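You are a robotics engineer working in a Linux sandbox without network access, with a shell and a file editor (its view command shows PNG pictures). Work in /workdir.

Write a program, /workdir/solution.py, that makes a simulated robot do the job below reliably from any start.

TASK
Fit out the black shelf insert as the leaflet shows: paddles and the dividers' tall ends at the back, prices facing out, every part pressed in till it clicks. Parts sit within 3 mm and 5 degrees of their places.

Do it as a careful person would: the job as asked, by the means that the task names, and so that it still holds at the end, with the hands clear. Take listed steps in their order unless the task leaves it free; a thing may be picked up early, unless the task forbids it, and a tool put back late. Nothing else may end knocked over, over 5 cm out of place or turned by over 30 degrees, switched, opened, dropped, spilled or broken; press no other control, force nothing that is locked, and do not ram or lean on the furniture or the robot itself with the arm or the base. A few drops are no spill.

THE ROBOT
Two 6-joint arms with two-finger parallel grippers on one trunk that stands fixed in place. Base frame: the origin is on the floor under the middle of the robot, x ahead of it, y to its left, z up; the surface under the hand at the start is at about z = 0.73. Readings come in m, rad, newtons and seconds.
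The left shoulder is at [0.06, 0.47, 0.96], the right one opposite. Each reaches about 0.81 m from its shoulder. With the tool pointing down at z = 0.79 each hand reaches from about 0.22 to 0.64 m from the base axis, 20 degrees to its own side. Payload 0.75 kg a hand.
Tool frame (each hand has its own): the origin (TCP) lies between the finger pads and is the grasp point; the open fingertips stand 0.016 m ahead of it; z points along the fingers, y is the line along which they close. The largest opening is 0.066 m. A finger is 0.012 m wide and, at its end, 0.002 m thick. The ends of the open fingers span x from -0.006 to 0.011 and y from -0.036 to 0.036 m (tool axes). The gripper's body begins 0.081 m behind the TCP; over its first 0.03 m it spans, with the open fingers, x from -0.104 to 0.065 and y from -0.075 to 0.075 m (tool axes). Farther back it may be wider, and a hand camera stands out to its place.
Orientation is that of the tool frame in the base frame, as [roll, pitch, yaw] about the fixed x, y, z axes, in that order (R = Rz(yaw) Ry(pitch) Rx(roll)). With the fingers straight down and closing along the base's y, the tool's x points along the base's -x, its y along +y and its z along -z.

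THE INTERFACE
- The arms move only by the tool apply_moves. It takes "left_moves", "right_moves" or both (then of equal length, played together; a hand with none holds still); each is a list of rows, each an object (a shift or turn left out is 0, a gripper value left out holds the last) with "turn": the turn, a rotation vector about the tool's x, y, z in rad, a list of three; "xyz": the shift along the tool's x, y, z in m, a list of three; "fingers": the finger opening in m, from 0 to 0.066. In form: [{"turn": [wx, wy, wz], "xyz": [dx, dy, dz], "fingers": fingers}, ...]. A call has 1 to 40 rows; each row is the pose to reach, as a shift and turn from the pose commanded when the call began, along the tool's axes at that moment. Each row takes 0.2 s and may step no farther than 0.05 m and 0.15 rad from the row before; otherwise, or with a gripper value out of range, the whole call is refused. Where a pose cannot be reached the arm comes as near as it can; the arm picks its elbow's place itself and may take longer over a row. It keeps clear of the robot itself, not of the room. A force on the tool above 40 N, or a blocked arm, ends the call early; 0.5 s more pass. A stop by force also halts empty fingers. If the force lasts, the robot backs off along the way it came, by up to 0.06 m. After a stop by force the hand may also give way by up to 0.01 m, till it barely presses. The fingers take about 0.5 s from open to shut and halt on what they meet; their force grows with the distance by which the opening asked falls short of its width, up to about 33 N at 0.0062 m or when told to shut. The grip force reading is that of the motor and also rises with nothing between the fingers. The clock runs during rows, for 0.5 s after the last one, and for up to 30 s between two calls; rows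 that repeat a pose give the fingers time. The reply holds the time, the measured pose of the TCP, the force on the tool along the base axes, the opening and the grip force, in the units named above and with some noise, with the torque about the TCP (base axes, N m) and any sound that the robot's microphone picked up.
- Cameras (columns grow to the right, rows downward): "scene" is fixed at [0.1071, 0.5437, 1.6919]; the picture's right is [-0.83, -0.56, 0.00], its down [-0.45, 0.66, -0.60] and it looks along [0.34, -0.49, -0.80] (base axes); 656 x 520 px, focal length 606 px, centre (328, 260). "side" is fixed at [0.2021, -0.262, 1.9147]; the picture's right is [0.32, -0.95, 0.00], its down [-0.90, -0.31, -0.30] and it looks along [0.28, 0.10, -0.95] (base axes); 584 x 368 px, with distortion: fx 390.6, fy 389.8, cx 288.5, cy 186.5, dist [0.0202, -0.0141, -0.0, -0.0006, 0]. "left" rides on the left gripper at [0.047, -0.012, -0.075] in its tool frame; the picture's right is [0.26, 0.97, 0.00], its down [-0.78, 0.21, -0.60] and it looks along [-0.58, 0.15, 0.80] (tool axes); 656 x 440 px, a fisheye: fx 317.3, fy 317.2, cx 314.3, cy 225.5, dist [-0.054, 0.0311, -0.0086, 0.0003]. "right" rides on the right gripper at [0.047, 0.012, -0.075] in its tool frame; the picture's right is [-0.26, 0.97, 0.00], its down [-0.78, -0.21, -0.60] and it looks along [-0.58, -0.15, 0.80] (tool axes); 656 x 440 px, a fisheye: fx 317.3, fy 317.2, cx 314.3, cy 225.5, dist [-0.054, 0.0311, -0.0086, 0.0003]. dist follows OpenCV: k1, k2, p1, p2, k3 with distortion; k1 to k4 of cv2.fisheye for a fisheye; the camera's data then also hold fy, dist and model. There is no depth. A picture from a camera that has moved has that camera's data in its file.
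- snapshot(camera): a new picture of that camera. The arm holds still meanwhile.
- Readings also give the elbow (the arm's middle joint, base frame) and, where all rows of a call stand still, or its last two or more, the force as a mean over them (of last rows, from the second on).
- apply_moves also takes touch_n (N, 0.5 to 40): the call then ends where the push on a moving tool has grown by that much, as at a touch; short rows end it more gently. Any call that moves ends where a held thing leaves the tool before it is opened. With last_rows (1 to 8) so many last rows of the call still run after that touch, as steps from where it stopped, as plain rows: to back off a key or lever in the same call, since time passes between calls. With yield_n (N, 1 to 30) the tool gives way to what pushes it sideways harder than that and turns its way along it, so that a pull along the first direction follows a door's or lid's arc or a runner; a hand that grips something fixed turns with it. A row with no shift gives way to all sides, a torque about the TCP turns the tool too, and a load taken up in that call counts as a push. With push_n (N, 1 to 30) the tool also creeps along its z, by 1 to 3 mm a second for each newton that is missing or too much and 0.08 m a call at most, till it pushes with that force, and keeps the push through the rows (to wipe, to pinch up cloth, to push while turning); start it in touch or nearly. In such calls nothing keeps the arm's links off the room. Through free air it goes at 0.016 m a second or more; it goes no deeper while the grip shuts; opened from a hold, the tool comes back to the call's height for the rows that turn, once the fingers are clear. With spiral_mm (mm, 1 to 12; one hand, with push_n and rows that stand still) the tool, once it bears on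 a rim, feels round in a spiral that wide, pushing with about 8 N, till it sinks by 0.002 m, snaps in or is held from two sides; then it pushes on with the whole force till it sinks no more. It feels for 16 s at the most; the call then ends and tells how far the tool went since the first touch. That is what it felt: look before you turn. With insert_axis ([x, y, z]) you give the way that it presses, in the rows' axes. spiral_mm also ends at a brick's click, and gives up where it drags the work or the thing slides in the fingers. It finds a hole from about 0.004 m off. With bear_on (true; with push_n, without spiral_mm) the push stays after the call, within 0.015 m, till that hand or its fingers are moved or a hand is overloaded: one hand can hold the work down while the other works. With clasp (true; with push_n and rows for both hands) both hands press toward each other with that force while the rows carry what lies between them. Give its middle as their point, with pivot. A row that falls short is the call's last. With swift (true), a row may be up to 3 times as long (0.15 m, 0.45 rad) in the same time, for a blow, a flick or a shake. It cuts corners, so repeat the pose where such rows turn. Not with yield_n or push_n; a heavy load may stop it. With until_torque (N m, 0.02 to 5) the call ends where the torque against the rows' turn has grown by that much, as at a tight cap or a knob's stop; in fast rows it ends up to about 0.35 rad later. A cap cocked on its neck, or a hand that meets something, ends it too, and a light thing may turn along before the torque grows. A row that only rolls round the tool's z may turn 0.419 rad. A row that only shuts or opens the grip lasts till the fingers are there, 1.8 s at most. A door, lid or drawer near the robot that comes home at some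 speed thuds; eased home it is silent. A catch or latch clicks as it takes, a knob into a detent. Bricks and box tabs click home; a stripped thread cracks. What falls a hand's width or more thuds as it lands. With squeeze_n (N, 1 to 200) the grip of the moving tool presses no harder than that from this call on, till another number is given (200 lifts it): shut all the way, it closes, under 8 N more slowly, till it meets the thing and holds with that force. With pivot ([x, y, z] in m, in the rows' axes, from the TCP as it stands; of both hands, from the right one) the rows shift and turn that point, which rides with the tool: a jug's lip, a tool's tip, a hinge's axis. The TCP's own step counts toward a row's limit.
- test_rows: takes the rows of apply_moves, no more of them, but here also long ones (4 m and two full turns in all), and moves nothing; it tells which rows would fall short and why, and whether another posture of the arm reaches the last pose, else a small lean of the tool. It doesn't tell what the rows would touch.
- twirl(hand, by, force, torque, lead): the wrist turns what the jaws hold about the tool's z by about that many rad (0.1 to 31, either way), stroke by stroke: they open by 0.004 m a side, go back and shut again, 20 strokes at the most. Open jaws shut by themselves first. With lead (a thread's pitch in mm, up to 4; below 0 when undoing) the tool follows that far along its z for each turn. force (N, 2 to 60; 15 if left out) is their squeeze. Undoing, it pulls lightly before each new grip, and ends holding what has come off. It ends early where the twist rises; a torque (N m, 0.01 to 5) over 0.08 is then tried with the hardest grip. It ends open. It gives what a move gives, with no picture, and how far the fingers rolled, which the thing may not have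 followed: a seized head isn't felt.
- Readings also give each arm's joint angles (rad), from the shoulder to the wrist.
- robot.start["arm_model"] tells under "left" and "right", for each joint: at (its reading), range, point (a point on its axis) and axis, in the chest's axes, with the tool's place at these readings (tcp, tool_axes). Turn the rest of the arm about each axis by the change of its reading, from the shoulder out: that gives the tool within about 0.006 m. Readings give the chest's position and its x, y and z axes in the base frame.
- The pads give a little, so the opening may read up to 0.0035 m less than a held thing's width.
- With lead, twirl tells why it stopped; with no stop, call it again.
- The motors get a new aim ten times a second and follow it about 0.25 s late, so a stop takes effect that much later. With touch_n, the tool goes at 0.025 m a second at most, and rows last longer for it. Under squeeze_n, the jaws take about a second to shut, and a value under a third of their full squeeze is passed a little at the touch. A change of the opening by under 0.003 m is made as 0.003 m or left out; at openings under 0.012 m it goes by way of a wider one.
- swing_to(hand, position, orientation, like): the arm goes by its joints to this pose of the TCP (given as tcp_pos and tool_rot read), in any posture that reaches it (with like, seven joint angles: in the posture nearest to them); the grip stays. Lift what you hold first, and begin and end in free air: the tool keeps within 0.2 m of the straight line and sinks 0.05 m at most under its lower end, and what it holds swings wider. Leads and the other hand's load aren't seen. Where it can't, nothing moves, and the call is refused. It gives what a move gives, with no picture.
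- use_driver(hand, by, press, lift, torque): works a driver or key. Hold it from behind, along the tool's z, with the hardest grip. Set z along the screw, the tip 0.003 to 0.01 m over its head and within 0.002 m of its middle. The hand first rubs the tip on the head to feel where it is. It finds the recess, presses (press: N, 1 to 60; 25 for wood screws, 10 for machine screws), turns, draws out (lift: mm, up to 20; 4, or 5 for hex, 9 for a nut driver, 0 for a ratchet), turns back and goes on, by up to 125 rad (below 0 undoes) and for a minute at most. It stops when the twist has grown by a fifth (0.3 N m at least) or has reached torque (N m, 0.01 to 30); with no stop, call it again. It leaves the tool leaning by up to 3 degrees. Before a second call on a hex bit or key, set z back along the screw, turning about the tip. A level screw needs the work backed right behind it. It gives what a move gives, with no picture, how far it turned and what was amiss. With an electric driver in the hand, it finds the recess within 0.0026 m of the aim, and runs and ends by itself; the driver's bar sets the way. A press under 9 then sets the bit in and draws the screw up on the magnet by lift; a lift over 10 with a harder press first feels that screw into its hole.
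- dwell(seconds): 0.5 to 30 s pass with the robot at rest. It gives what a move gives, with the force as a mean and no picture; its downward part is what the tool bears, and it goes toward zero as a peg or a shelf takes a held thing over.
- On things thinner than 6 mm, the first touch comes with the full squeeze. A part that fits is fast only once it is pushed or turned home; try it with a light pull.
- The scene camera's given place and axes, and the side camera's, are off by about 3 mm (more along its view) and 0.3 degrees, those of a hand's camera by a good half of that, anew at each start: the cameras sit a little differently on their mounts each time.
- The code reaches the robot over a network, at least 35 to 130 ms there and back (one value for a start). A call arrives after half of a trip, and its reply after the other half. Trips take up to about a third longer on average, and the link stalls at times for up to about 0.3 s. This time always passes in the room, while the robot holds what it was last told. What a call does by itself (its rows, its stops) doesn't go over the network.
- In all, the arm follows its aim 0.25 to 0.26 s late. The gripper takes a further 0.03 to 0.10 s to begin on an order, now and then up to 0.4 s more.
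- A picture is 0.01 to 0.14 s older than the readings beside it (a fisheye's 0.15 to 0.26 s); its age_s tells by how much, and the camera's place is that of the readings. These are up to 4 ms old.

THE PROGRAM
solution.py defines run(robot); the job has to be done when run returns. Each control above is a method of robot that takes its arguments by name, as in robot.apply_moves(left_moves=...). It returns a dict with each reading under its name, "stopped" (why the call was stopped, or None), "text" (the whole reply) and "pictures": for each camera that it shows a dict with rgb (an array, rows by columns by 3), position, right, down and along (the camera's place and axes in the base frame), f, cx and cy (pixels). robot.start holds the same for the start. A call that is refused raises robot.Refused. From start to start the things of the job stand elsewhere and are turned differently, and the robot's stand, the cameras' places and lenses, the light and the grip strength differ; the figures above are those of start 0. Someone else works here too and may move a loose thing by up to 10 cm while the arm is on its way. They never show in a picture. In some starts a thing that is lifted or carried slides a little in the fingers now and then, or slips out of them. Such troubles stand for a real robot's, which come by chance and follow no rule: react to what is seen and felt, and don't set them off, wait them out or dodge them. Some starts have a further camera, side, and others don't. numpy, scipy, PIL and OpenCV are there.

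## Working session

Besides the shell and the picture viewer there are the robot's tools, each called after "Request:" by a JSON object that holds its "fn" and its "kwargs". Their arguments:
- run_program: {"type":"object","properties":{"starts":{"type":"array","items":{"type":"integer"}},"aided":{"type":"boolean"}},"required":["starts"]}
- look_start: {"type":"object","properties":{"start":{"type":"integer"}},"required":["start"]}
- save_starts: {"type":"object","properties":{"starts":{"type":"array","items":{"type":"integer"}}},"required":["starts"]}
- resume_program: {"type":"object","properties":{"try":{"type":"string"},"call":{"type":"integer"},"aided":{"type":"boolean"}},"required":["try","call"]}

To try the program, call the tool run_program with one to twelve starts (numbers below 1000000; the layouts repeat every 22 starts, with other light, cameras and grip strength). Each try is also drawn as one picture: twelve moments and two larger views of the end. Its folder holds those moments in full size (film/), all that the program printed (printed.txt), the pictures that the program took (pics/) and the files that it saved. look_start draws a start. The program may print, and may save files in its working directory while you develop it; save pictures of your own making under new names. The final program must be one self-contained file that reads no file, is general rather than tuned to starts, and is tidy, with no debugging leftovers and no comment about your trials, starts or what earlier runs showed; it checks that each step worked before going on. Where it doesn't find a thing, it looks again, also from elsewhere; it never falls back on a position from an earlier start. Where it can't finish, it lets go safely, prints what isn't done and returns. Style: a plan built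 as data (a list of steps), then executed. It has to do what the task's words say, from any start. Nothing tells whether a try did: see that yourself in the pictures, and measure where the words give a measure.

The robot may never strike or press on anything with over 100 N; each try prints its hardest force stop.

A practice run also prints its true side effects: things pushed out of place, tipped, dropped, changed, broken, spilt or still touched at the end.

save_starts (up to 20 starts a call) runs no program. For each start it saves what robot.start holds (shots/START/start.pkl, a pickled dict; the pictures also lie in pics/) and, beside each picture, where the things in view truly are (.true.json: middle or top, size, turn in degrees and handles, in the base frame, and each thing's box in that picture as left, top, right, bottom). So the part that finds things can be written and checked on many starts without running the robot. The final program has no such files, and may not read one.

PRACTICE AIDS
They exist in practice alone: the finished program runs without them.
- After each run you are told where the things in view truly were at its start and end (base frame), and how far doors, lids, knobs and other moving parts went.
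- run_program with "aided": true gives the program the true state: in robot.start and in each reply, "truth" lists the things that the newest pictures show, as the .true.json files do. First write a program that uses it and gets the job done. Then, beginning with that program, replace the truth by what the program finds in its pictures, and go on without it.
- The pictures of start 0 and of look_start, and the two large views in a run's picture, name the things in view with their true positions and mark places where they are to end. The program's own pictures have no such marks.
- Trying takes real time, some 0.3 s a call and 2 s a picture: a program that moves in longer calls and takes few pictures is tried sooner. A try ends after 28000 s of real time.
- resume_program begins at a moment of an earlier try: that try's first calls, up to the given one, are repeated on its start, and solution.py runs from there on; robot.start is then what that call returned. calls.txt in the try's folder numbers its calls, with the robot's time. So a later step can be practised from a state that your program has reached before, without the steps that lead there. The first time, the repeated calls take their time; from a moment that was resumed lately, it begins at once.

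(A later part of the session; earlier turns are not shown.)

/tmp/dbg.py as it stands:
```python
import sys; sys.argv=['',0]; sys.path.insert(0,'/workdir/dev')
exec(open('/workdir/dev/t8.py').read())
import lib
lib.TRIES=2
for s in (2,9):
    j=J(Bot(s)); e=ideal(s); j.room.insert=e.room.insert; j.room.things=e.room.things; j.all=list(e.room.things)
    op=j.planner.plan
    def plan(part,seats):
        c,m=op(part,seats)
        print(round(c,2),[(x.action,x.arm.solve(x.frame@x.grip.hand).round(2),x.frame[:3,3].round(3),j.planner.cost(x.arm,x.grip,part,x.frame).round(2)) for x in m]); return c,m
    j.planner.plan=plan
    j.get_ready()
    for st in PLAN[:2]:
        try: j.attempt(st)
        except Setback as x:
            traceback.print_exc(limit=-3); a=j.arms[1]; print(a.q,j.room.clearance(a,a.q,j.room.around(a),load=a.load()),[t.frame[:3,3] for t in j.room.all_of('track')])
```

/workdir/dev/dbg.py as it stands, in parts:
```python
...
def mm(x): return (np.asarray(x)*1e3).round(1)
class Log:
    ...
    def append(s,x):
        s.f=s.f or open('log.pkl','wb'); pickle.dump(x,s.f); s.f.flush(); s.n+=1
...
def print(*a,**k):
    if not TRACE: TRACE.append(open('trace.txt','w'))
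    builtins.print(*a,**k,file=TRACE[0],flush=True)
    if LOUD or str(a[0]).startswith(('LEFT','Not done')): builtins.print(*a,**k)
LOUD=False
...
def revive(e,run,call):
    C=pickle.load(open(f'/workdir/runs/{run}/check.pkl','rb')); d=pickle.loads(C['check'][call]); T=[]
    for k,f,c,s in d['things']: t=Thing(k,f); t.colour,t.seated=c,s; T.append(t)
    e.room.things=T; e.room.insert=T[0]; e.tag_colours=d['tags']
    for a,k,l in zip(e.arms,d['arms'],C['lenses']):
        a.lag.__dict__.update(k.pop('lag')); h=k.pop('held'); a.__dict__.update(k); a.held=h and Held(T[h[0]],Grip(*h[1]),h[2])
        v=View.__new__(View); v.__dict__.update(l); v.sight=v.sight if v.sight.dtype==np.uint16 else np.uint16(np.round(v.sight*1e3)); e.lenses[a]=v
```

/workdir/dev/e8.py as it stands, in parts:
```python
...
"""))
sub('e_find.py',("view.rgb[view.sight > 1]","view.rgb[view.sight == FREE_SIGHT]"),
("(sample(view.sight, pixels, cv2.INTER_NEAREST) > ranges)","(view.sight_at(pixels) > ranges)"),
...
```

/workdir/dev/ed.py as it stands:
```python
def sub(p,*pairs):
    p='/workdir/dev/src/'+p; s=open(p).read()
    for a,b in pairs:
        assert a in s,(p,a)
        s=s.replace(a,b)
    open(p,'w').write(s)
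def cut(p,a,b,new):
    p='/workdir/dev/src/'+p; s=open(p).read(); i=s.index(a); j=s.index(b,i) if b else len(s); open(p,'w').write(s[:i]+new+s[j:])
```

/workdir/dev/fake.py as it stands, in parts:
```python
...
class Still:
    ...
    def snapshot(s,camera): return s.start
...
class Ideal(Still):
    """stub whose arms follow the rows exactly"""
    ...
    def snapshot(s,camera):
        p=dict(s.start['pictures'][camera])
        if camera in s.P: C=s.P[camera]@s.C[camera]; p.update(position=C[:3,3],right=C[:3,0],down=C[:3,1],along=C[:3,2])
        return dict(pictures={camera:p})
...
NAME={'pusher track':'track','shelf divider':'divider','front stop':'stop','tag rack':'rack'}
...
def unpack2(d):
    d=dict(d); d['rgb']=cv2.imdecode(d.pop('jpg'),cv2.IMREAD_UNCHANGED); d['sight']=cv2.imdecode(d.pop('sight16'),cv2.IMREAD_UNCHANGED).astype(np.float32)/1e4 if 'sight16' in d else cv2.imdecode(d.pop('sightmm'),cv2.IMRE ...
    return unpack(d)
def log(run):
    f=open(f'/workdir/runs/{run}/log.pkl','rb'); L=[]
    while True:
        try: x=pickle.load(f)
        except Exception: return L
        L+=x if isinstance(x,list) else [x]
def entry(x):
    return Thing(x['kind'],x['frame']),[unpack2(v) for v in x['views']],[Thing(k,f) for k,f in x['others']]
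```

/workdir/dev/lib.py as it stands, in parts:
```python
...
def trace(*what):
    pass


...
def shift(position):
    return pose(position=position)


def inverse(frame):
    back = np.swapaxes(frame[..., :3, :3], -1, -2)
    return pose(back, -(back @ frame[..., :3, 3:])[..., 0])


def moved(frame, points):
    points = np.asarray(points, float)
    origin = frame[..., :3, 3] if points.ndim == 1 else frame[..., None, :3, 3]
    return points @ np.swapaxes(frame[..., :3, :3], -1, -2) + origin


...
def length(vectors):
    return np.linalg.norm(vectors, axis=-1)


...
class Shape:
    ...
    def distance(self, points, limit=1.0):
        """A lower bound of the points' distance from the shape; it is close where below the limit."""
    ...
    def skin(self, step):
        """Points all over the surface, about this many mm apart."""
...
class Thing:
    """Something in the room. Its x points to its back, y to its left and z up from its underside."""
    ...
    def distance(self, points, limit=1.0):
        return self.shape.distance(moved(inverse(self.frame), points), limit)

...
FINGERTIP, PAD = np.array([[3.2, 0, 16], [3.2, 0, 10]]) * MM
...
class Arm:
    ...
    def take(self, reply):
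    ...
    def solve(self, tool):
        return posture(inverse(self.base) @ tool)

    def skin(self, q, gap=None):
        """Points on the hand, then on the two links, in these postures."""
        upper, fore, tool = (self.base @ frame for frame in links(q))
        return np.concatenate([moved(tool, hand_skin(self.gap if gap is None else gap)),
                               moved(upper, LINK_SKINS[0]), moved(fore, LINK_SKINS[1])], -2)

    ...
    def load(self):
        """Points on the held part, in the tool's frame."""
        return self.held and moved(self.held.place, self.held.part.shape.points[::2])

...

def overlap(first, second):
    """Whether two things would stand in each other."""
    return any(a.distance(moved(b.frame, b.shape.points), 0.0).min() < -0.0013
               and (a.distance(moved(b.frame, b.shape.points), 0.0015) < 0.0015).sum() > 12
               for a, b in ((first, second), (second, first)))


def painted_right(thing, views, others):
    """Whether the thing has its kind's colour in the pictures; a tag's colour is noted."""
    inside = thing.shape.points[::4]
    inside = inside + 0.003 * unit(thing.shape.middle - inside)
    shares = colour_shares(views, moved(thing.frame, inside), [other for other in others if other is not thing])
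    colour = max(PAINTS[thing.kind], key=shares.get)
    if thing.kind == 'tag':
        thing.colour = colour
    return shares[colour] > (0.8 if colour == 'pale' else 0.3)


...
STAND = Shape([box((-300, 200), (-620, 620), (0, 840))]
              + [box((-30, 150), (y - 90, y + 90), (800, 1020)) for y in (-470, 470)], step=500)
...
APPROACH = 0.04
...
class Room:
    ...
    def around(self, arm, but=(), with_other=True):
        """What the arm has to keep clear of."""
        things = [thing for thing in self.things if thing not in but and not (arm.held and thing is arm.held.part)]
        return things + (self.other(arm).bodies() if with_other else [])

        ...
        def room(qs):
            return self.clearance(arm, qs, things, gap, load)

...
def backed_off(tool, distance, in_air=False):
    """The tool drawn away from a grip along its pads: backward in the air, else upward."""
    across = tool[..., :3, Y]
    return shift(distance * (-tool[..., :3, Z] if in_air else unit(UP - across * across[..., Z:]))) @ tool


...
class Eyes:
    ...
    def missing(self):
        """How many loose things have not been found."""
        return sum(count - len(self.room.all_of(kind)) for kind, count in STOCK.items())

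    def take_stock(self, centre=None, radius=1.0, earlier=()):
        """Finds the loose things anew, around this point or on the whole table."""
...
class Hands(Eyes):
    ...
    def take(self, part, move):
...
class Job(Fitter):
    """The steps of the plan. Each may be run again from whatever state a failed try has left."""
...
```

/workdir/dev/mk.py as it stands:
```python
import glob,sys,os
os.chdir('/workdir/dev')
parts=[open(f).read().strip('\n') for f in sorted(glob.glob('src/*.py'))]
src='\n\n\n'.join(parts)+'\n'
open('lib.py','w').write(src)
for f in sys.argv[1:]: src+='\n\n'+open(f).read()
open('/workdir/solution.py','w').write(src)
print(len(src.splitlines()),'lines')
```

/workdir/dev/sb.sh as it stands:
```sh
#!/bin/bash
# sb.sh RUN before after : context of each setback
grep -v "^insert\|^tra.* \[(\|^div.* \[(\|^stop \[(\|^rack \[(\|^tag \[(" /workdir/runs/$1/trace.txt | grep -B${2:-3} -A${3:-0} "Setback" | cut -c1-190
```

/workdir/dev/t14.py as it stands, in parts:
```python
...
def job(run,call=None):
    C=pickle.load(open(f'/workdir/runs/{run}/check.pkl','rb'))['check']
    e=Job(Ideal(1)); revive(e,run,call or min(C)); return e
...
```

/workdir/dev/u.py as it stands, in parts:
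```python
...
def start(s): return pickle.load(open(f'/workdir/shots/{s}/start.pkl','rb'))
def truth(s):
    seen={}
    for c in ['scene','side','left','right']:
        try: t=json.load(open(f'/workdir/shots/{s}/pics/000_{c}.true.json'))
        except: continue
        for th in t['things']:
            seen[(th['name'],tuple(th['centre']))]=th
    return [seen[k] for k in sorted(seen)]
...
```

View /workdir/view/a.png

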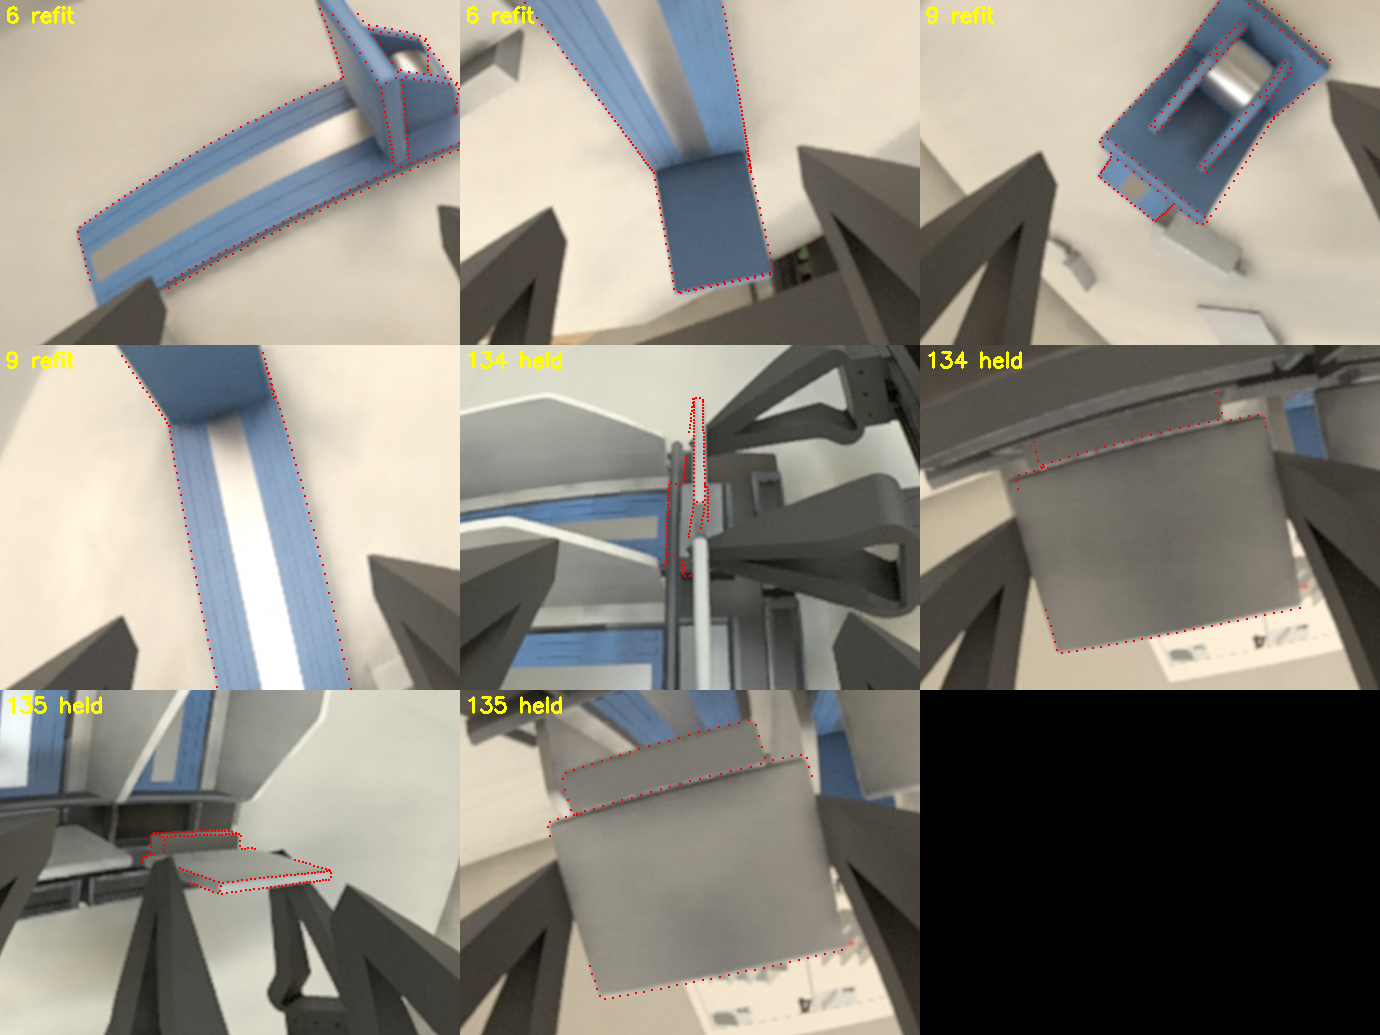

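```bash
cd /workdir/dev; export OMP_NUM_THREADS=1; cat > t17.py <<'E'
from t14 import *
run=sys.argv[1]; L=log(run); e=job(run)
for i in map(int,sys.argv[3:]):
    x=L[i]; t,vs,oth=entry(x); a=e.arms[sys.argv[2]=='r']
    tool=vs[-1].frame@inverse(a.camera); tool=backed_off(tool,-APPROACH); q=a.solve(tool)
    print(i,'part',t.middle,'tool',tool[:3].round(3).tolist(),'q',q,'pad in part',mm(moved(inverse(t.frame)@tool,PAD)))
    sk=a.skin(q,.056); loc=moved(inverse(tool),sk)
    k=sk[:,2].argmin(); print(' table',mm(sk[k,2]-e.room.table),mm(loc[k])); k=650+sk[650:,2].argmin(); print(' table palm',mm(sk[k,2]-e.room.table),mm(loc[k]),sk[k])
    for o in oth+[t,Thing('stand',np.eye(4),STAND)]:
        d=o.distance(sk); k=d.argmin()
        if d[k]<.04: print(' ',o.kind,o.middle,mm(d[k]),mm(loc[k]),sk[k])
E
python3 t17.py 018_start22 r 6 9 12 15; grep -v "^insert\|^tra.* \[(\|^div.* \[(\|^stop \[(\|^rack \[(\|^tag \[(" ../runs/018_start22/trace.txt | sed -n '4,40p' | cut -c1-140
```

```text
6 part [ 0.353 -0.302  0.758] tool [[0.345, -0.879, -0.329, 0.375], [-0.623, -0.476, 0.62, -0.342], [-0.702, -0.008, -0.712, 0.75]] q [ 0.014  0.675  1.956  0.78   1.08  -2.641] pad in part [-40.9  -0.5  10.8]
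 table 1.0 [10. 28. 16.]
 table palm 24.4 [ 65.  24. -71.] [ 0.4   -0.438  0.755]
  track [ 0.353 -0.302  0.758] 7.5 [10. 28. 16.] [ 0.349 -0.352  0.731]
  stand [-0.05  0.    0.51] -70.5 [-154.4  318.1 -113.1] [ 0.079 -0.468  0.936]
9 part [ 0.355 -0.303  0.758] tool [[-0.39, 0.874, -0.289, 0.38], [0.697, 0.485, 0.528, -0.346], [0.602, 0.004, -0.798, 0.749]] q [0.054 0.625 1.978 0.705 0.98  0.581] pad in part [-41.   -0.4  13.4]
 table 3.4 [ -3.5 -28.   16. ]
 table palm 19.3 [-115.  -24.  -88.] [ 0.429 -0.484  0.75 ]
  stop [ 0.469 -0.515  0.735] 9.7 [-115.    -2.2  -97.8] [ 0.451 -0.479  0.758]
  track [ 0.355 -0.303  0.758] 7.5 [ -3.5 -28.   16. ] [ 0.352 -0.353  0.734]
  stand [-0.05  0.    0.51] -69.5 [ 145.8 -319.8 -127.9] [ 0.08  -0.467  0.937]
12 part [ 0.369 -0.294  0.758] tool [[0.383, -0.845, -0.374, 0.392], [-0.61, -0.535, 0.585, -0.331], [-0.694, 0.004, -0.72, 0.749]] q [ 0.058  0.719  1.842  0.724  1.135 -2.581] pad in part [-39.    0.6   9.9]
 table 0.2 [ 10. -28.  16.]
 table palm 24.7 [ 65. -24. -71.] [ 0.464 -0.4    0.755]
  stop [ 0.524 -0.353  0.735] 32.3 [ 24.1 -52.6 -38.6] [ 0.46 -0.34  0.76]
  stop [ 0.524 -0.355  0.738] 31.0 [ 25. -54. -42.] [ 0.463 -0.342  0.762]
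  stop [ 0.469 -0.515  0.735] 38.3 [ 65.  24. -96.] [ 0.433 -0.44   0.773]
  track [ 0.369 -0.294  0.758] 7.4 [ 10. -28.  16.] [ 0.414 -0.313  0.731]
  stand [-0.05  0.    0.51] -71.7 [-166.7  338.5  -96.3] [ 0.078 -0.467  0.935]
15 part [ 0.368 -0.295  0.797] tool [[-0.438, 0.84, -0.319, 0.395], [0.669, 0.542, 0.508, -0.335], [0.6, 0.009, -0.8, 0.746]] q [0.088 0.672 1.881 0.667 1.025 0.6  ] pad in part [-39.9  -0.3 -28.7]
 table 0.2 [ -3.5 -28.   16. ]
 table palm 16.6 [-115.  -24.  -88.] [ 0.453 -0.47   0.747]
  stop [ 0.524 -0.353  0.735] 32.8 [-23.4  51.2 -35.2] [ 0.46  -0.341  0.76 ]
  stop [ 0.524 -0.355  0.738] 29.2 [-26.  54. -42.] [ 0.465 -0.345  0.764]
  stop [ 0.469 -0.515  0.735] 12.9 [-115.  -24.  -88.] [ 0.453 -0.47   0.747]
  track [ 0.368 -0.295  0.797] 9.1 [  8.1 -29.4 -14.6] [ 0.372 -0.353  0.762]
  stand [-0.05  0.    0.51] -70.7 [ 164.9 -334.9 -118.4] [ 0.079 -0.466  0.936]
       [ 0.   ,  0.   ,  0.   ,  1.   ]]))
leaflet (np.float64(0.8239873014285262), 1514) [ 0.002 -0.004  0.019  0.695  0.041  0.734]
  #0 stock lea(0.772,0.042,0.865 t0) rac(0.437,0.298,0.738 t0) yellowtag(0.464,0.382,0.756 t0) greentag(0.436,0.299,0.756 t0) redtag(0.410,0
redness [ 1.04  0.31 -0.91]
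== track 0 5.0 R5_R40. call 121 t 367.2 cpu 86
- take call 121 t 367.2 cpu 86
  #1 refit track [ 9.1  2.2  7.1  0.2  0.4 -0.4] [0.83]
  #2 refit track [-12.1   0.1   1.8  -0.1   0.1  -1.1] [0.83 0.81]
 close r gap 21.6 F [-1.5 -1.9 -2.3] err [-0.1 -1.  -0.9] [1.4 2.6 0.7]
 shut r gap 5.1 F [-1.2  0.1  0.2] err [-0.  -0.9 -0.8] [1.9 2.6 2.1]
  #3 held track [12.8  4.   5.4 -0.3 -0.7  0. ] [0.74]
- put call 130 t 417.4 cpu 88
  #4 held track [ 3.  -2.5  3.  -0.2  0.1 -0.2] [0.78]
 put r gap 5.1 F [-3.7 -2.3 -0.4] err [-0.8 -0.7 -0.8] [0.  6.5 7.5]
- take call 137 t 435.3 cpu 89
  #5 refit track [ -4.9   3.6 -26.   -0.9   1.7  -1.3] [0.81]
  #6 refit track [ -8.9   3.8 -30.2  -0.5   1.5  -0.6] [0.8  0.91]
 close r gap 55.6 F [-4.3 -1.9  7.7] err [1.7 1.1 4.2] [  5.4  -9.4 -20.1]
 shut r gap 0.0 F [1.5 0.  4.8] err [3.  1.8 4.3] [ 9.6 -1.7 -9.2]
Setback: the track is not where it was
  #7 stock lea(0.772,0.042,0.865 t0) rac(0.437,0.298,0.738 t0) yellowtag(0.464,0.382,0.756 t0) greentag(0.436,0.299,0.756 t0) redtag(0.410,0
== track 0 3.7 R40. call 163 t 502.1 cpu 101
- take call 163 t 502.1 cpu 101
  #8 refit track [-1.3  3.7  0.1 -1.9  0.1 -1.5] [0.82]
  #9 refit track [ 0.5  2.5 -0.  -0.5 -0.1 -1.1] [0.82 0.87]
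 close r gap 55.4 F [-8.4  0.   8.3] err [0.5 1.1 4.4] [ -3.9   4.9 -16.7]
 shut r gap 0.0 F [-5.8  0.1  5. ] err [1.9 1.2 5. ] [-6.9  2.3 -7. ]
Setback: the track is not where it was
  #10 stock lea(0.772,0.042,0.865 t0) rac(0.437,0.298,0.738 t0) yellowtag(0.464,0.382,0.756 t0) greentag(0.436,0.299,0.756 t0) redtag(0.410,
== track 0 3.9 R40. call 187 t 568.4 cpu 114
- take call 187 t 568.4 cpu 114
  #11 refit track [-0.1 19.7 -2.1  0.1 -0.  -1.1] [0.87]
  #12 refit track [-3.8  9.6 -4.3 -0.2 -0.2 -0.9] [0.83 0.86]
Setback: the track lies otherwise than planned
== track 0 4.0 R40. call 191 t 587.2 cpu 119
- take call 191 t 587.2 cpu 119
  #13 refit track [-6.3  1.8  4.2 -0.1  0.7 -0.7] [0.79]
```

```bash
cd /workdir; grep -v "^insert\|^tra.* \[(\|^div.* \[(\|^stop \[(\|^rack \[(\|^tag \[(" runs/018_start26/trace.txt | grep -B14 -A12 "force on the tool" | cut -c1-330; sed -n '706,714p' runs/018_start26/calls.txt
```

```text
  hover [3.  8.5] [-3.  -0.2  8. ]
  hover [1.4 8.7] [0.1 1.2 8.6]
  hover [1.6 8.5] [-0.2  1.3  8.4]
  lowered [0.5 0.9] [0.4 0.1 0.7]
 press 14 r gap 2.9 F [12.3  9.3 15.9] ('pos', array([ 586.4, -126.2,  806.1]))
  #111 seat divider [ 2.   4.7 -2.  -0.   0.6 -0.1] [0.76 0.76]
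== stop 70 1.0 R4. call 697 t 1858.3 cpu 301
- take call 697 t 1858.3 cpu 301
  #112 refit stop [-7.4 -2.6  8.7  1.2 -0.6 -1.6] [0.76]
  #113 refit stop [ 4.6 -1.8 -4.4  1.1 -0.2 -0.8] [0.73 0.71]
 close r gap 19.8 F [-11.4  -2.4  -0.2] err [-2.4 -0.1 -1.5] [-8.3  3.5 -1.4]
 shut r gap 2.9 F [-13.7  -2.9   0.4] err [-2.2  0.  -1.2] [-7.6  3.6 -2.9]
  #114 held stop [-4.7 12.6  0.2 -0.3 -0.3  0.6] [0.79]
- fit call 708 t 1899.0 cpu 304
   > 709 apply_moves ['stops so far: 1, the hardest at 40 N', 'stopped in row 12 (right hand): the force on the tool passed its limit at 40 N (the readings are from after the stop); the commanded pose is now the measured one'] ['stops so far']
Setback: the right arm was stopped: stopped in row 12 (right hand): the force on the tool passed its limit at 40 N (the readings are from after the stop); the commanded pose is now the measured one
== stop 70 1.2 . call 712 t 1907.2 cpu 305
- fit call 712 t 1907.2 cpu 305
  #115 held stop [-25.8  -8.5  -3.7  -0.1  -1.1   1.1] [0.81 0.74]
  #116 held stop [-9.3 -1.9  1.6  0.  -0.3  0.1] [0.78 0.77]
  hover [ 0.6 13. ] [-0.5  0.1 12.8]
  lowered [0.5 1.7] [0.5 0.4 1.6]
 press 14 r gap 2.9 F [-6.6 -5.9 16.4] ('pos', array([501.6,  30.5, 802.3]))
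 press 22 r gap 2.9 F [-11.4  -8.4  19.3] ('pos', array([501.6,  30.2, 800.9]))
  #117 seat stop [-1.3 -0.5 -3.3  0.1  0.9 -0.7] [0.79 0.73]
== stop 0 0.4 R4. call 729 t 1939.5 cpu 311
- take call 729 t 1939.5 cpu 311
  #118 refit stop [ -2.7   1.1 187.2   4.1  -3.5   0.3] [0.15]
706 1896.2 s apply_moves
707 1899.0 s apply_moves
708 1899.0 s snapshot
709 1902.5 s apply_moves
710 1903.5 s apply_moves
711 1906.5 s apply_moves
712 1907.2 s swing_to
713 1915.9 s apply_moves
714 1916.0 s snapshot
```

```bash
cd /workdir/dev; cat > x7.py <<'E'
def run(robot):
    global LOUD; LOUD=True
    robot.start.setdefault('pictures',{})
    e=Job(robot); revive(e,'018_start26',697); a=e.arms[1]
    for b in e.arms: b.take(robot.start)
    print(robot.start['text'][:1500]); print(a.q,a.tool())
    sk=a.skin(a.q); loc=moved(inverse(a.tool()),sk)
    for o in e.room.around(a):
        d=o.distance(sk); k=d.argmin()
        if d[k]<.04: print(' ',o.kind,o.middle,mm(d[k]),mm(loc[k]),sk[k])
    for c in('scene','right'): robot.snapshot(camera=c)
E
python3 mk.py dbg.py x7.py
```

```text
2202 lines
```

Request:
{"fn": "resume_program", "kwargs": {"try": "018_start26", "call": 709}}

```text
start 26: the program ran to its end; ended at 1903 s after 2 calls; force stops 1, the hardest at 40 N; side effects: stop is still touched; picture: runs/019_start26/film.png
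truly, at the start (base frame, m): pusher track middle [0.421, -0.274, 0.75], turned 175.0 degrees; pusher track middle [0.715, -0.377, 0.75], turned -19.0 degrees; pusher track middle [0.57, -0.522, 0.75], turned -79.0 degrees; shelf divider middle [0.582, 0.156, 0.736], turned -73.0 degrees; shelf divider middle [0.578, 0.256, 0.76], turned -98.0 degrees; shelf divider middle [0.59, 0.305, 0.76], turned -90.0 degrees; shelf divider middle [0.617, 0.439, 0.736], turned 146.0 degrees; front stop middle [0.626, -0.233, 0.736], turned -147.0 degrees; front stop middle [0.55, -0.194, 0.756], turned 110.0 degrees; front stop middle [0.569, -0.406, 0.736], turned -37.0 degrees; red lane tag middle [0.443, 0.202, 0.757], turned -91.0 degrees; yellow lane tag middle [0.445, 0.378, 0.757], turned -91.0 degrees; green lane tag middle [0.444, 0.29, 0.757], turned -91.0 degrees; tag rack middle [0.444, 0.29, 0.739], turned -91.0 degrees
truly, at the end (base frame, m): pusher track middle [0.59, -0.02, 0.781], turned -90.0 degrees; pusher track middle [0.59, 0.05, 0.781], turned -90.0 degrees; pusher track middle [0.59, -0.09, 0.781], turned -90.0 degrees; shelf divider middle [0.59, -0.125, 0.782], turned -90.0 degrees; shelf divider middle [0.59, 0.085, 0.782], turned -90.0 degrees; shelf divider middle [0.59, 0.015, 0.782], turned -90.0 degrees; shelf divider middle [0.59, -0.055, 0.782], turned -90.0 degrees; front stop middle [0.626, -0.233, 0.736], turned -147.0 degrees; front stop middle [0.554, -0.156, 0.79], turned 105.0 degrees; front stop middle [0.569, -0.406, 0.736], turned -37.0 degrees; red lane tag middle [0.443, 0.202, 0.757], turned -91.0 degrees; yellow lane tag middle [0.445, 0.378, 0.757], turned -91.0 degrees; green lane tag middle [0.444, 0.29, 0.757], turned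 -91.0 degrees; pusher shelf leaflet middle [0.821, -0.024, 0.863], turned -87.0 degrees; tag rack middle [0.444, 0.29, 0.739], turned -91.0 degrees; gold bottle cap middle [0.485, 0.77, 0.872], turned -102.0 degrees
clock: 1902.5
left_tcp_pos: [0.2987, 0.4401, 1.0002]
left_tool_rot: [3.126, -0.002, 3.075]
left_ft_force: [1.1, -0.5, -0.7]
left_torque: [-0.05, -0.04, 0.01]
left_finger_gap: 0.0658
left_grasp_force: 0.1
left_joint angles: [0.138, -0.368, 0.0, 2.145, -0.016, 1.368, 0.073]
left_elbow: [0.0084, 0.477, 1.261]
right_tcp_pos: [0.5626, -0.1745, 0.8182]
right_tool_rot: [3.072, 0.6, -1.405]
right_ft_force: [13.4, 3.1, 0.4]
right_torque: [-0.12, 0.08, 0.12]
right_finger_gap: 0.0029
right_grasp_force: 32.9
right_joint angles: [0.335, 0.977, 0.0, 0.918, 0.632, 1.278, -1.621]
right_elbow: [0.3258, -0.377, 1.0781]
right joints allow a turn about the tool's z of: [4.538, -1.396]
chest position: [0.0, 0.0, 0.9601]
chest axes: [[1.0, 0.0001, 0.0], [-0.0001, 1.0, 0.0], [0.0, 0.0, 1.0]]
stops so far: 1, the hardest at 40 N
stopped in row 12 (right hand): the force on the tool passed its limit at 40 N (the readings are from after the stop); the commanded pose is now the measured one
[ 0.348  0.978  0.913  0.597  1.273 -1.655] [[ 0.198 -0.968 -0.156  0.562]
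 [-0.821 -0.251  0.512 -0.174]
 [-0.535  0.026 -0.845  0.814]
 [ 0.     0.     0.     1.   ]]
  divider [ 0.592 -0.125  0.783] 35.5 [-5.  -5.6 12.2] [ 0.564 -0.162  0.807]
  stop [ 0.554 -0.195  0.755] 14.4 [10.   1.4 16. ] [ 0.56  -0.174  0.796]
  stop [ 0.554 -0.195  0.755] 14.5 [10.  -1.5 16. ] [ 0.563 -0.174  0.796]
```

```bash
cd /workdir/dev; export OMP_NUM_THREADS=1
python3 - <<'E'
from ed import *
cut('e_find.py','def overlap(','def painted_right','''def overlap(first, second):
    """Whether two things would stand in each other, or are one and the same."""
    for a, b in ((first, second), (second, first)):
        gaps = a.distance(moved(b.frame, b.shape.points), 0.003)
        if (gaps < 0.003).mean() > 0.5 or gaps.min() < -0.0013 and (gaps < 0.0015).sum() > 12:
            return True
    return False


''')
E
python3 mk.py; cat > t18.py <<'E'
from t14 import *
import lib
def first(run):
    f=open(f'/workdir/runs/{run}/log.pkl','rb'); x=pickle.load(f); return x[0] if isinstance(x,list) else x
def bench(run):
    x=first(run); s=int(run.split('start')[1])%22; e=Job(Ideal(1)); T=[Thing(k,f) for k,f,c,_ in x['things']]
    e.room.insert=T[0]; e.room.things=T[:2]; views=[unpack2(v) for v in x['views']]; e.look_over=lambda *a: views
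    C={}; lib.print=lambda k,*a,**kw: C.__setitem__(k,a[0])
    t0=time.time(); e.take_stock(); fix=shift([.59,-.02,.752])@inverse(T[0].frame); out=[]
    tr=[(NAME.get(c['name'],'tag' if 'lane tag' in c['name'] else None),np.array(c['centre']),c) for c in u.truth(s)]; used=set()
    for t in e.room.things[2:]:
        if t.kind=='leaflet': continue
        d,i=min((length(moved(fix,t.middle)-p),i) for i,(k,p,c) in enumerate(tr) if k==t.kind)
        bad=d>.008 or i in used; used.add(i)
        if bad: out.append('BAD %s %s d%.0f %s'%(t.kind,t.middle,d*1e3,getattr(t,'share','')))
    print(run,'%ds'%(time.time()-t0),'missing',e.missing(),out,' | '.join('%s %s / %s'%(k[:3],[c[1] for c in v if c[2]],[c[1] for c in v if not c[2]][:4]) for k,v in C.items() if k in('divider','stop','track')),flush=True)
if __name__=='__main__':
    for r in sys.argv[1:]: bench(r)
E
(timeout 570 python3 t18.py 018_start{22,34,26,25} 015_start{1,5} > o1.txt 2>&1 &) ; timeout 570 python3 t18.py 018_start{28,31} 017_start{24,28} 015_start{11,16} > o2.txt 2>&1; sleep 20; cat o1.txt o2.txt
```

```text
2132 lines
018_start22 34s missing 0 [] tra [0.8, 0.77, 0.74] / [0.57, 0.62, 0.5, 0.51] | div [0.72, 0.72, 0.69, 0.63] / [0.73, 0.55, 0.54, 0.54] | sto [0.55, 0.55, 0.48] / [0.58, 0.48, 0.41, 0.38]
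018_start34 37s missing 1 [] tra [0.8, 0.82, 0.82] / [0.57, 0.54, 0.56, 0.52] | div [0.89, 0.81, 0.75, 0.62] / [0.87, 0.72, 0.65, 0.65] | sto [0.57, 0.57] / [0.54, 0.48, 0.32, 0.33]
018_start26 38s missing 0 [] tra [0.85, 0.79, 0.77] / [0.61, 0.64, 0.6, 0.6] | div [0.74, 0.84, 0.8, 0.71] / [0.61, 0.63, 0.56, 0.63] | sto [0.64, 0.7, 0.62] / [0.64, 0.59, 0.53, 0.38]
018_start25 37s missing 0 [] tra [0.84, 0.8, 0.8] / [0.61, 0.57, 0.51, 0.52] | div [0.73, 0.75, 0.75, 0.73] / [0.73, 0.59, 0.61, 0.56] | sto [0.57, 0.59, 0.6] / [0.58, 0.49, 0.51, 0.45]
015_start1 37s missing 0 [] tra [0.85, 0.83, 0.82] / [0.59, 0.57, 0.57, 0.58] | div [0.84, 0.81, 0.74, 0.61] / [0.82, 0.67, 0.6, 0.61] | sto [0.69, 0.64, 0.55] / [0.65, 0.61, 0.52, 0.45]
015_start5 36s missing 0 [] tra [0.84, 0.85, 0.81] / [0.65, 0.59, 0.53, 0.54] | div [0.85, 0.78, 0.74, 0.77] / [0.86, 0.67, 0.67, 0.65] | sto [0.68, 0.64, 0.63] / [0.63, 0.58, 0.59, 0.44]
018_start28 36s missing 0 [] tra [0.88, 0.84, 0.8] / [0.61, 0.61, 0.57, 0.56] | div [0.8, 0.81, 0.78, 0.64] / [0.76, 0.63, 0.65, 0.62] | sto [0.63, 0.65, 0.6] / [0.61, 0.6, 0.56, 0.35]
018_start31 36s missing 0 [] tra [0.85, 0.86, 0.81] / [0.62, 0.59, 0.57, 0.57] | div [0.73, 0.74, 0.72, 0.54] / [0.75, 0.73, 0.6, 0.64] | sto [0.67, 0.69, 0.55] / [0.61, 0.57, 0.53, 0.39]
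017_start24 36s missing 0 [] tra [0.83, 0.78, 0.8] / [0.56, 0.61, 0.62, 0.5] | div [0.82, 0.64, 0.74, 0.71] / [0.6, 0.6, 0.54, 0.57] | sto [0.65, 0.59, 0.51] / [0.61, 0.59, 0.48, 0.4]
017_start28 36s missing 0 [] tra [0.88, 0.81, 0.8] / [0.61, 0.6, 0.58, 0.6] | div [0.83, 0.81, 0.7, 0.64] / [0.65, 0.64, 0.71, 0.59] | sto [0.65, 0.64, 0.6] / [0.61, 0.55, 0.47, 0.41]
015_start11 37s missing 0 [] tra [0.84, 0.81, 0.76] / [0.6, 0.55, 0.57, 0.54] | div [0.81, 0.77, 0.78, 0.8] / [0.78, 0.77, 0.78, 0.72] | sto [0.59, 0.59, 0.56] / [0.55, 0.5, 0.45, 0.4]
015_start16 34s missing 0 [] tra [0.87, 0.82, 0.78] / [0.57, 0.62, 0.61, 0.55] | div [0.85, 0.76, 0.77, 0.69] / [0.85, 0.63, 0.63, 0.61] | sto [0.68, 0.71, 0.6] / [0.55, 0.53, 0.45, 0.45]
```

```bash
cd /workdir; dev/sb.sh 018_start34 24 14 | head -42 | cut -c1-120;  grep -B22 "does not go into" runs/018_start22/trace.txt | cut -c1-120
```

```text
  #39 held divider [ 2.9  1.5 -1.5  0.  -0.2  0.5] [0.62 0.8 ]
  hover [ 1.6 11.6] [-0.5 -1.3 11.5]
  hover [ 1.5 11.9] [-0.7 -1.3 11.7]
  hover [ 0.2 11.6] [-0.2 -0.  11.5]
  lowered [0.9 4.8] [ 0.7 -0.7  4.2]
  #40 held divider [ 5.7 -6.6  3.5 -0.1  0.4  0.1] [0.72 0.84]
  down 0.6 5.5
  #41 held divider [-2.9  4.1 -2.8  0.  -0.5  0.2] [0.69 0.81]
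  hover [1.4 9.7] [-0.6 -0.8  9.3]
  hover [ 1.1 12.7] [ 0.7 -1.  12.2]
  lowered [1.3 6.2] [ 1.1 -1.1  5.5]
  #42 held divider [ 6.8  0.5  4.5 -0.5  0.7 -0.1] [0.67 0.81]
  down 1.1 6.1
  #43 held divider [-3.7 14.7 -5.5 -1.4 -0.4 -1.6] [0.65 0.8 ]
  hover [1.1 9.8] [-1.1 -0.6  9.1]
  hover [0.5 8.6] [-0.5  0.2  8.6]
  lowered [0.8 5.3] [ 0.7 -0.8  4.5]
  #44 held divider [  2.7 -15.6   0.6   1.3   0.1   1.5] [0.72 0.81]
  down 2.2 8.1
  #45 held divider [-4.4  3.4 -0.3  0.2 -0.2  0.2] [0.67 0.83]
  hover [0.3 9.1] [ 0.  -0.2  9. ]
  lowered [2.1 6.1] [ 1.1 -1.8  5.2]
  #46 held divider [-17.5 -11.8   2.8   0.7   0.4  -2.3] [0.8  0.83]
  down 1.8 5.1
Setback: the divider does not go into its seat
== divider 35 1.0 . call 331 t 881.6 cpu 150
- fit call 331 t 881.6 cpu 150
  #47 held divider [ 0.1  9.5  0.7 -0.1 -0.5  1.2] [0.65 0.84]
  #48 held divider [ 8.  16.  -2.8 -1.3  0.1 -0.7] [0.77 0.79]
  hover [ 1.1 11.3] [-1.1  0.1 10.4]
  lowered [0.5 0.3] [-0.4 -0.3 -0.1]
 press 14 l gap 2.9 F [ 5.  -8.8 15.8] ('pos', array([556.8,  14.9, 809.1]))
 press 22 l gap 2.9 F [-1.8  7.  21.6] ('pos', array([557.1,  15.3, 808.1]))
  #49 seat divider [-5.5 -3.4 -3.5 -0.1 -0.1 -0.2] [0.76 0.87]
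== divider 105 5.9 L4^R4_L4. call 349 t 914.8 cpu 157
- take call 349 t 914.8 cpu 157
  #50 refit divider [ 3.3  1.5  7.5 -1.6  1.3 -0. ] [0.68]
  #51 refit divider [ 6.2 -0.7  8.2 -0.6  0.9  0.7] [0.68 0.92]
 close l gap 20.5 F [-7.9  3.2 -0.6] err [0.4 0.1 0.8] [-0.4 -4.3  4.5]
--
  #70 held divider [-2.  -0.2 -4.1  0.1 -1.  -0.3] [0.73 0.79 0.86]
 close r gap 20.3 F [ 0.3  1.5 -1.6] err [-0.  -0.3 -0.5] [-5.2 -1.8  0.8]
  #31 held track [-5.4  4.8 -2.  -0.3  0.2  0.1] [0.81 0.63]
  down 1.5 6.5
  #32 held track [-3.9 -0.2 -2.4 -0.2  0.1  0.4] [0.85 0.74]
  hover [2.1 9. ] [-2.1 -0.5  8.6]
  hover [ 1.3 10.3] [-1.3 -0.2  9.9]
  hover [ 1.  10.4] [ 1.  -0.3 10.1]
  lowered [2.3 5. ] [0.8 2.1 4.5]
  #33 held track [-3.4 18.4 -1.6 -1.  -0.3  0.8] [0.81 0.7 ]
  down 1.6 6.3
  #34 held track [-3.3 -1.  -2.  -0.  -0.1 -0.2] [0.85 0.7 ]
  hover [1.6 8.6] [-0.7 -1.2  8.5]
  hover [2.  8.2] [-1.  -1.8  7.8]
  hover [ 1.1 11.9] [ 0.3  1.1 11.8]
  lowered [2.4 5.8] [0.8 2.4 5.3]
  #35 held track [-2.2  2.1  0.1  0.1 -0.   0.4] [0.85 0.69]
  down 1.8 6.2
  #36 held track [-1.   1.8 -1.4 -0.1 -0.  -0.1] [0.84 0.72]
  hover [ 1.2 12.4] [ 1.1  0.3 12.2]
  hover [ 0.5 14.1] [ 0.5  0.5 13.9]
  lowered [2.3 5.3] [0.9 1.8 4.5]
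  #37 held track [-2.3  8.7 -0.9 -0.5  0.   0.4] [0.84 0.7 ]
  down 1.6 5.6
Setback: the track does not go into its seat
```

```bash
cd /workdir; cat > dev/st3.py <<'E'
import sys,re,glob,numpy as np,collections
np.set_printoptions(precision=1,suppress=True,linewidth=200)
D=collections.defaultdict(list)
nums=lambda s:[float(x) for x in re.findall(r'-?\d+\.?\d*',s)]
for r in sys.argv[1:]:
  for f in glob.glob('/workdir/runs/%s_*/trace.txt'%r):
    for l in open(f):
        m=re.match(r"== (\w+) (-?\d+) \S+ (\S+)",l)
        if m: key=m[1],int(m[2])
        if l.startswith('  hover'): h=nums(l)
        if l.startswith('  lowered'): w=nums(l); D[key].append(h[2:]+w[2:]+[w[1]])
for k in D:
    v=np.array(D[k]); d=v[:,3:5]-v[:,:2]
    print('%-16s'%(k,),len(v),'hover',v[:,:3].mean(0),'drift',d.mean(0),'sd',d.std(0),'end z',np.sort(v[:,6]))
E
python3 dev/st3.py 017 018
```

```text
('track', 0)     8 hover [0.  0.2 9.2] drift [0.5 0.2] sd [0.5 0.6] end z [1.2 1.3 1.3 1.4 1.5 1.9 3.6 6.3]
('track', -70)   17 hover [ 0.3 -0.1  9.9] drift [0.8 1.1] sd [1.1 0.7] end z [0.8 0.8 1.1 1.4 1.4 1.7 2.1 2.7 3.4 4.4 4.7 5.  5.2 5.3 5.8 6.1 6.2]
('track', 70)    7 hover [-0.4  0.2  9.4] drift [ 0.9 -0.5] sd [0.2 0.6] end z [0.  1.3 1.3 1.3 1.6 1.7 1.8]
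('divider', 35)  11 hover [-0.1 -0.1 10.5] drift [ 0.5 -0.6] sd [0.6 0.9] end z [0.3 1.1 1.6 1.9 2.  2.2 2.8 4.8 5.3 6.1 6.2]
('divider', 105) 10 hover [-0.1 -0.1  9.3] drift [ 0.5 -1.1] sd [0.7 1. ] end z [0.8 1.4 2.  2.1 2.1 2.6 4.3 5.3 5.6 6.1]
('divider', -35) 9 hover [-0.1 -0.1  9.6] drift [0.8 1.1] sd [0.8 0.9] end z [-0.5  2.1  2.4  2.5  2.8  3.1  4.9  7.   7.9]
('divider', -105) 6 hover [-0.2 -0.1  9.3] drift [0.7 0.8] sd [0.8 1.1] end z [0.9 1.  1.7 1.9 2.1 2.6]
('stop', 70)     6 hover [-0.1  0.2 10.6] drift [ 0.8 -0.7] sd [0.4 0.5] end z [0.6 0.9 1.3 1.7 2.7 4.5]
('stop', 0)      7 hover [-0.3  0.   9.4] drift [1.2 0.6] sd [0.8 1. ] end z [1.1 1.1 1.5 1.8 2.4 3.7 4.4]
('stop', -70)    10 hover [-0.2  0.2  9.9] drift [1.4 0.2] sd [0.8 0.7] end z [0.3 1.2 1.3 1.3 1.4 1.5 2.1 2.5 4.1 5.2]
('tag', -70)     6 hover [ 0.1 -0.1 10.5] drift [0.4 0.6] sd [1.1 0.7] end z [1.2 1.5 1.8 1.9 2.  3.4]
('tag', 0)       6 hover [-0.4  0.  10.3] drift [ 0.8 -0.5] sd [0.5 0.7] end z [0.6 1.6 1.8 1.8 2.9 4.2]
('tag', 70)      6 hover [-0.1 -0.1  9.8] drift [ 0.2 -0.4] sd [0.4 0.8] end z [0.4 1.1 1.8 1.9 2.  4.3]
```

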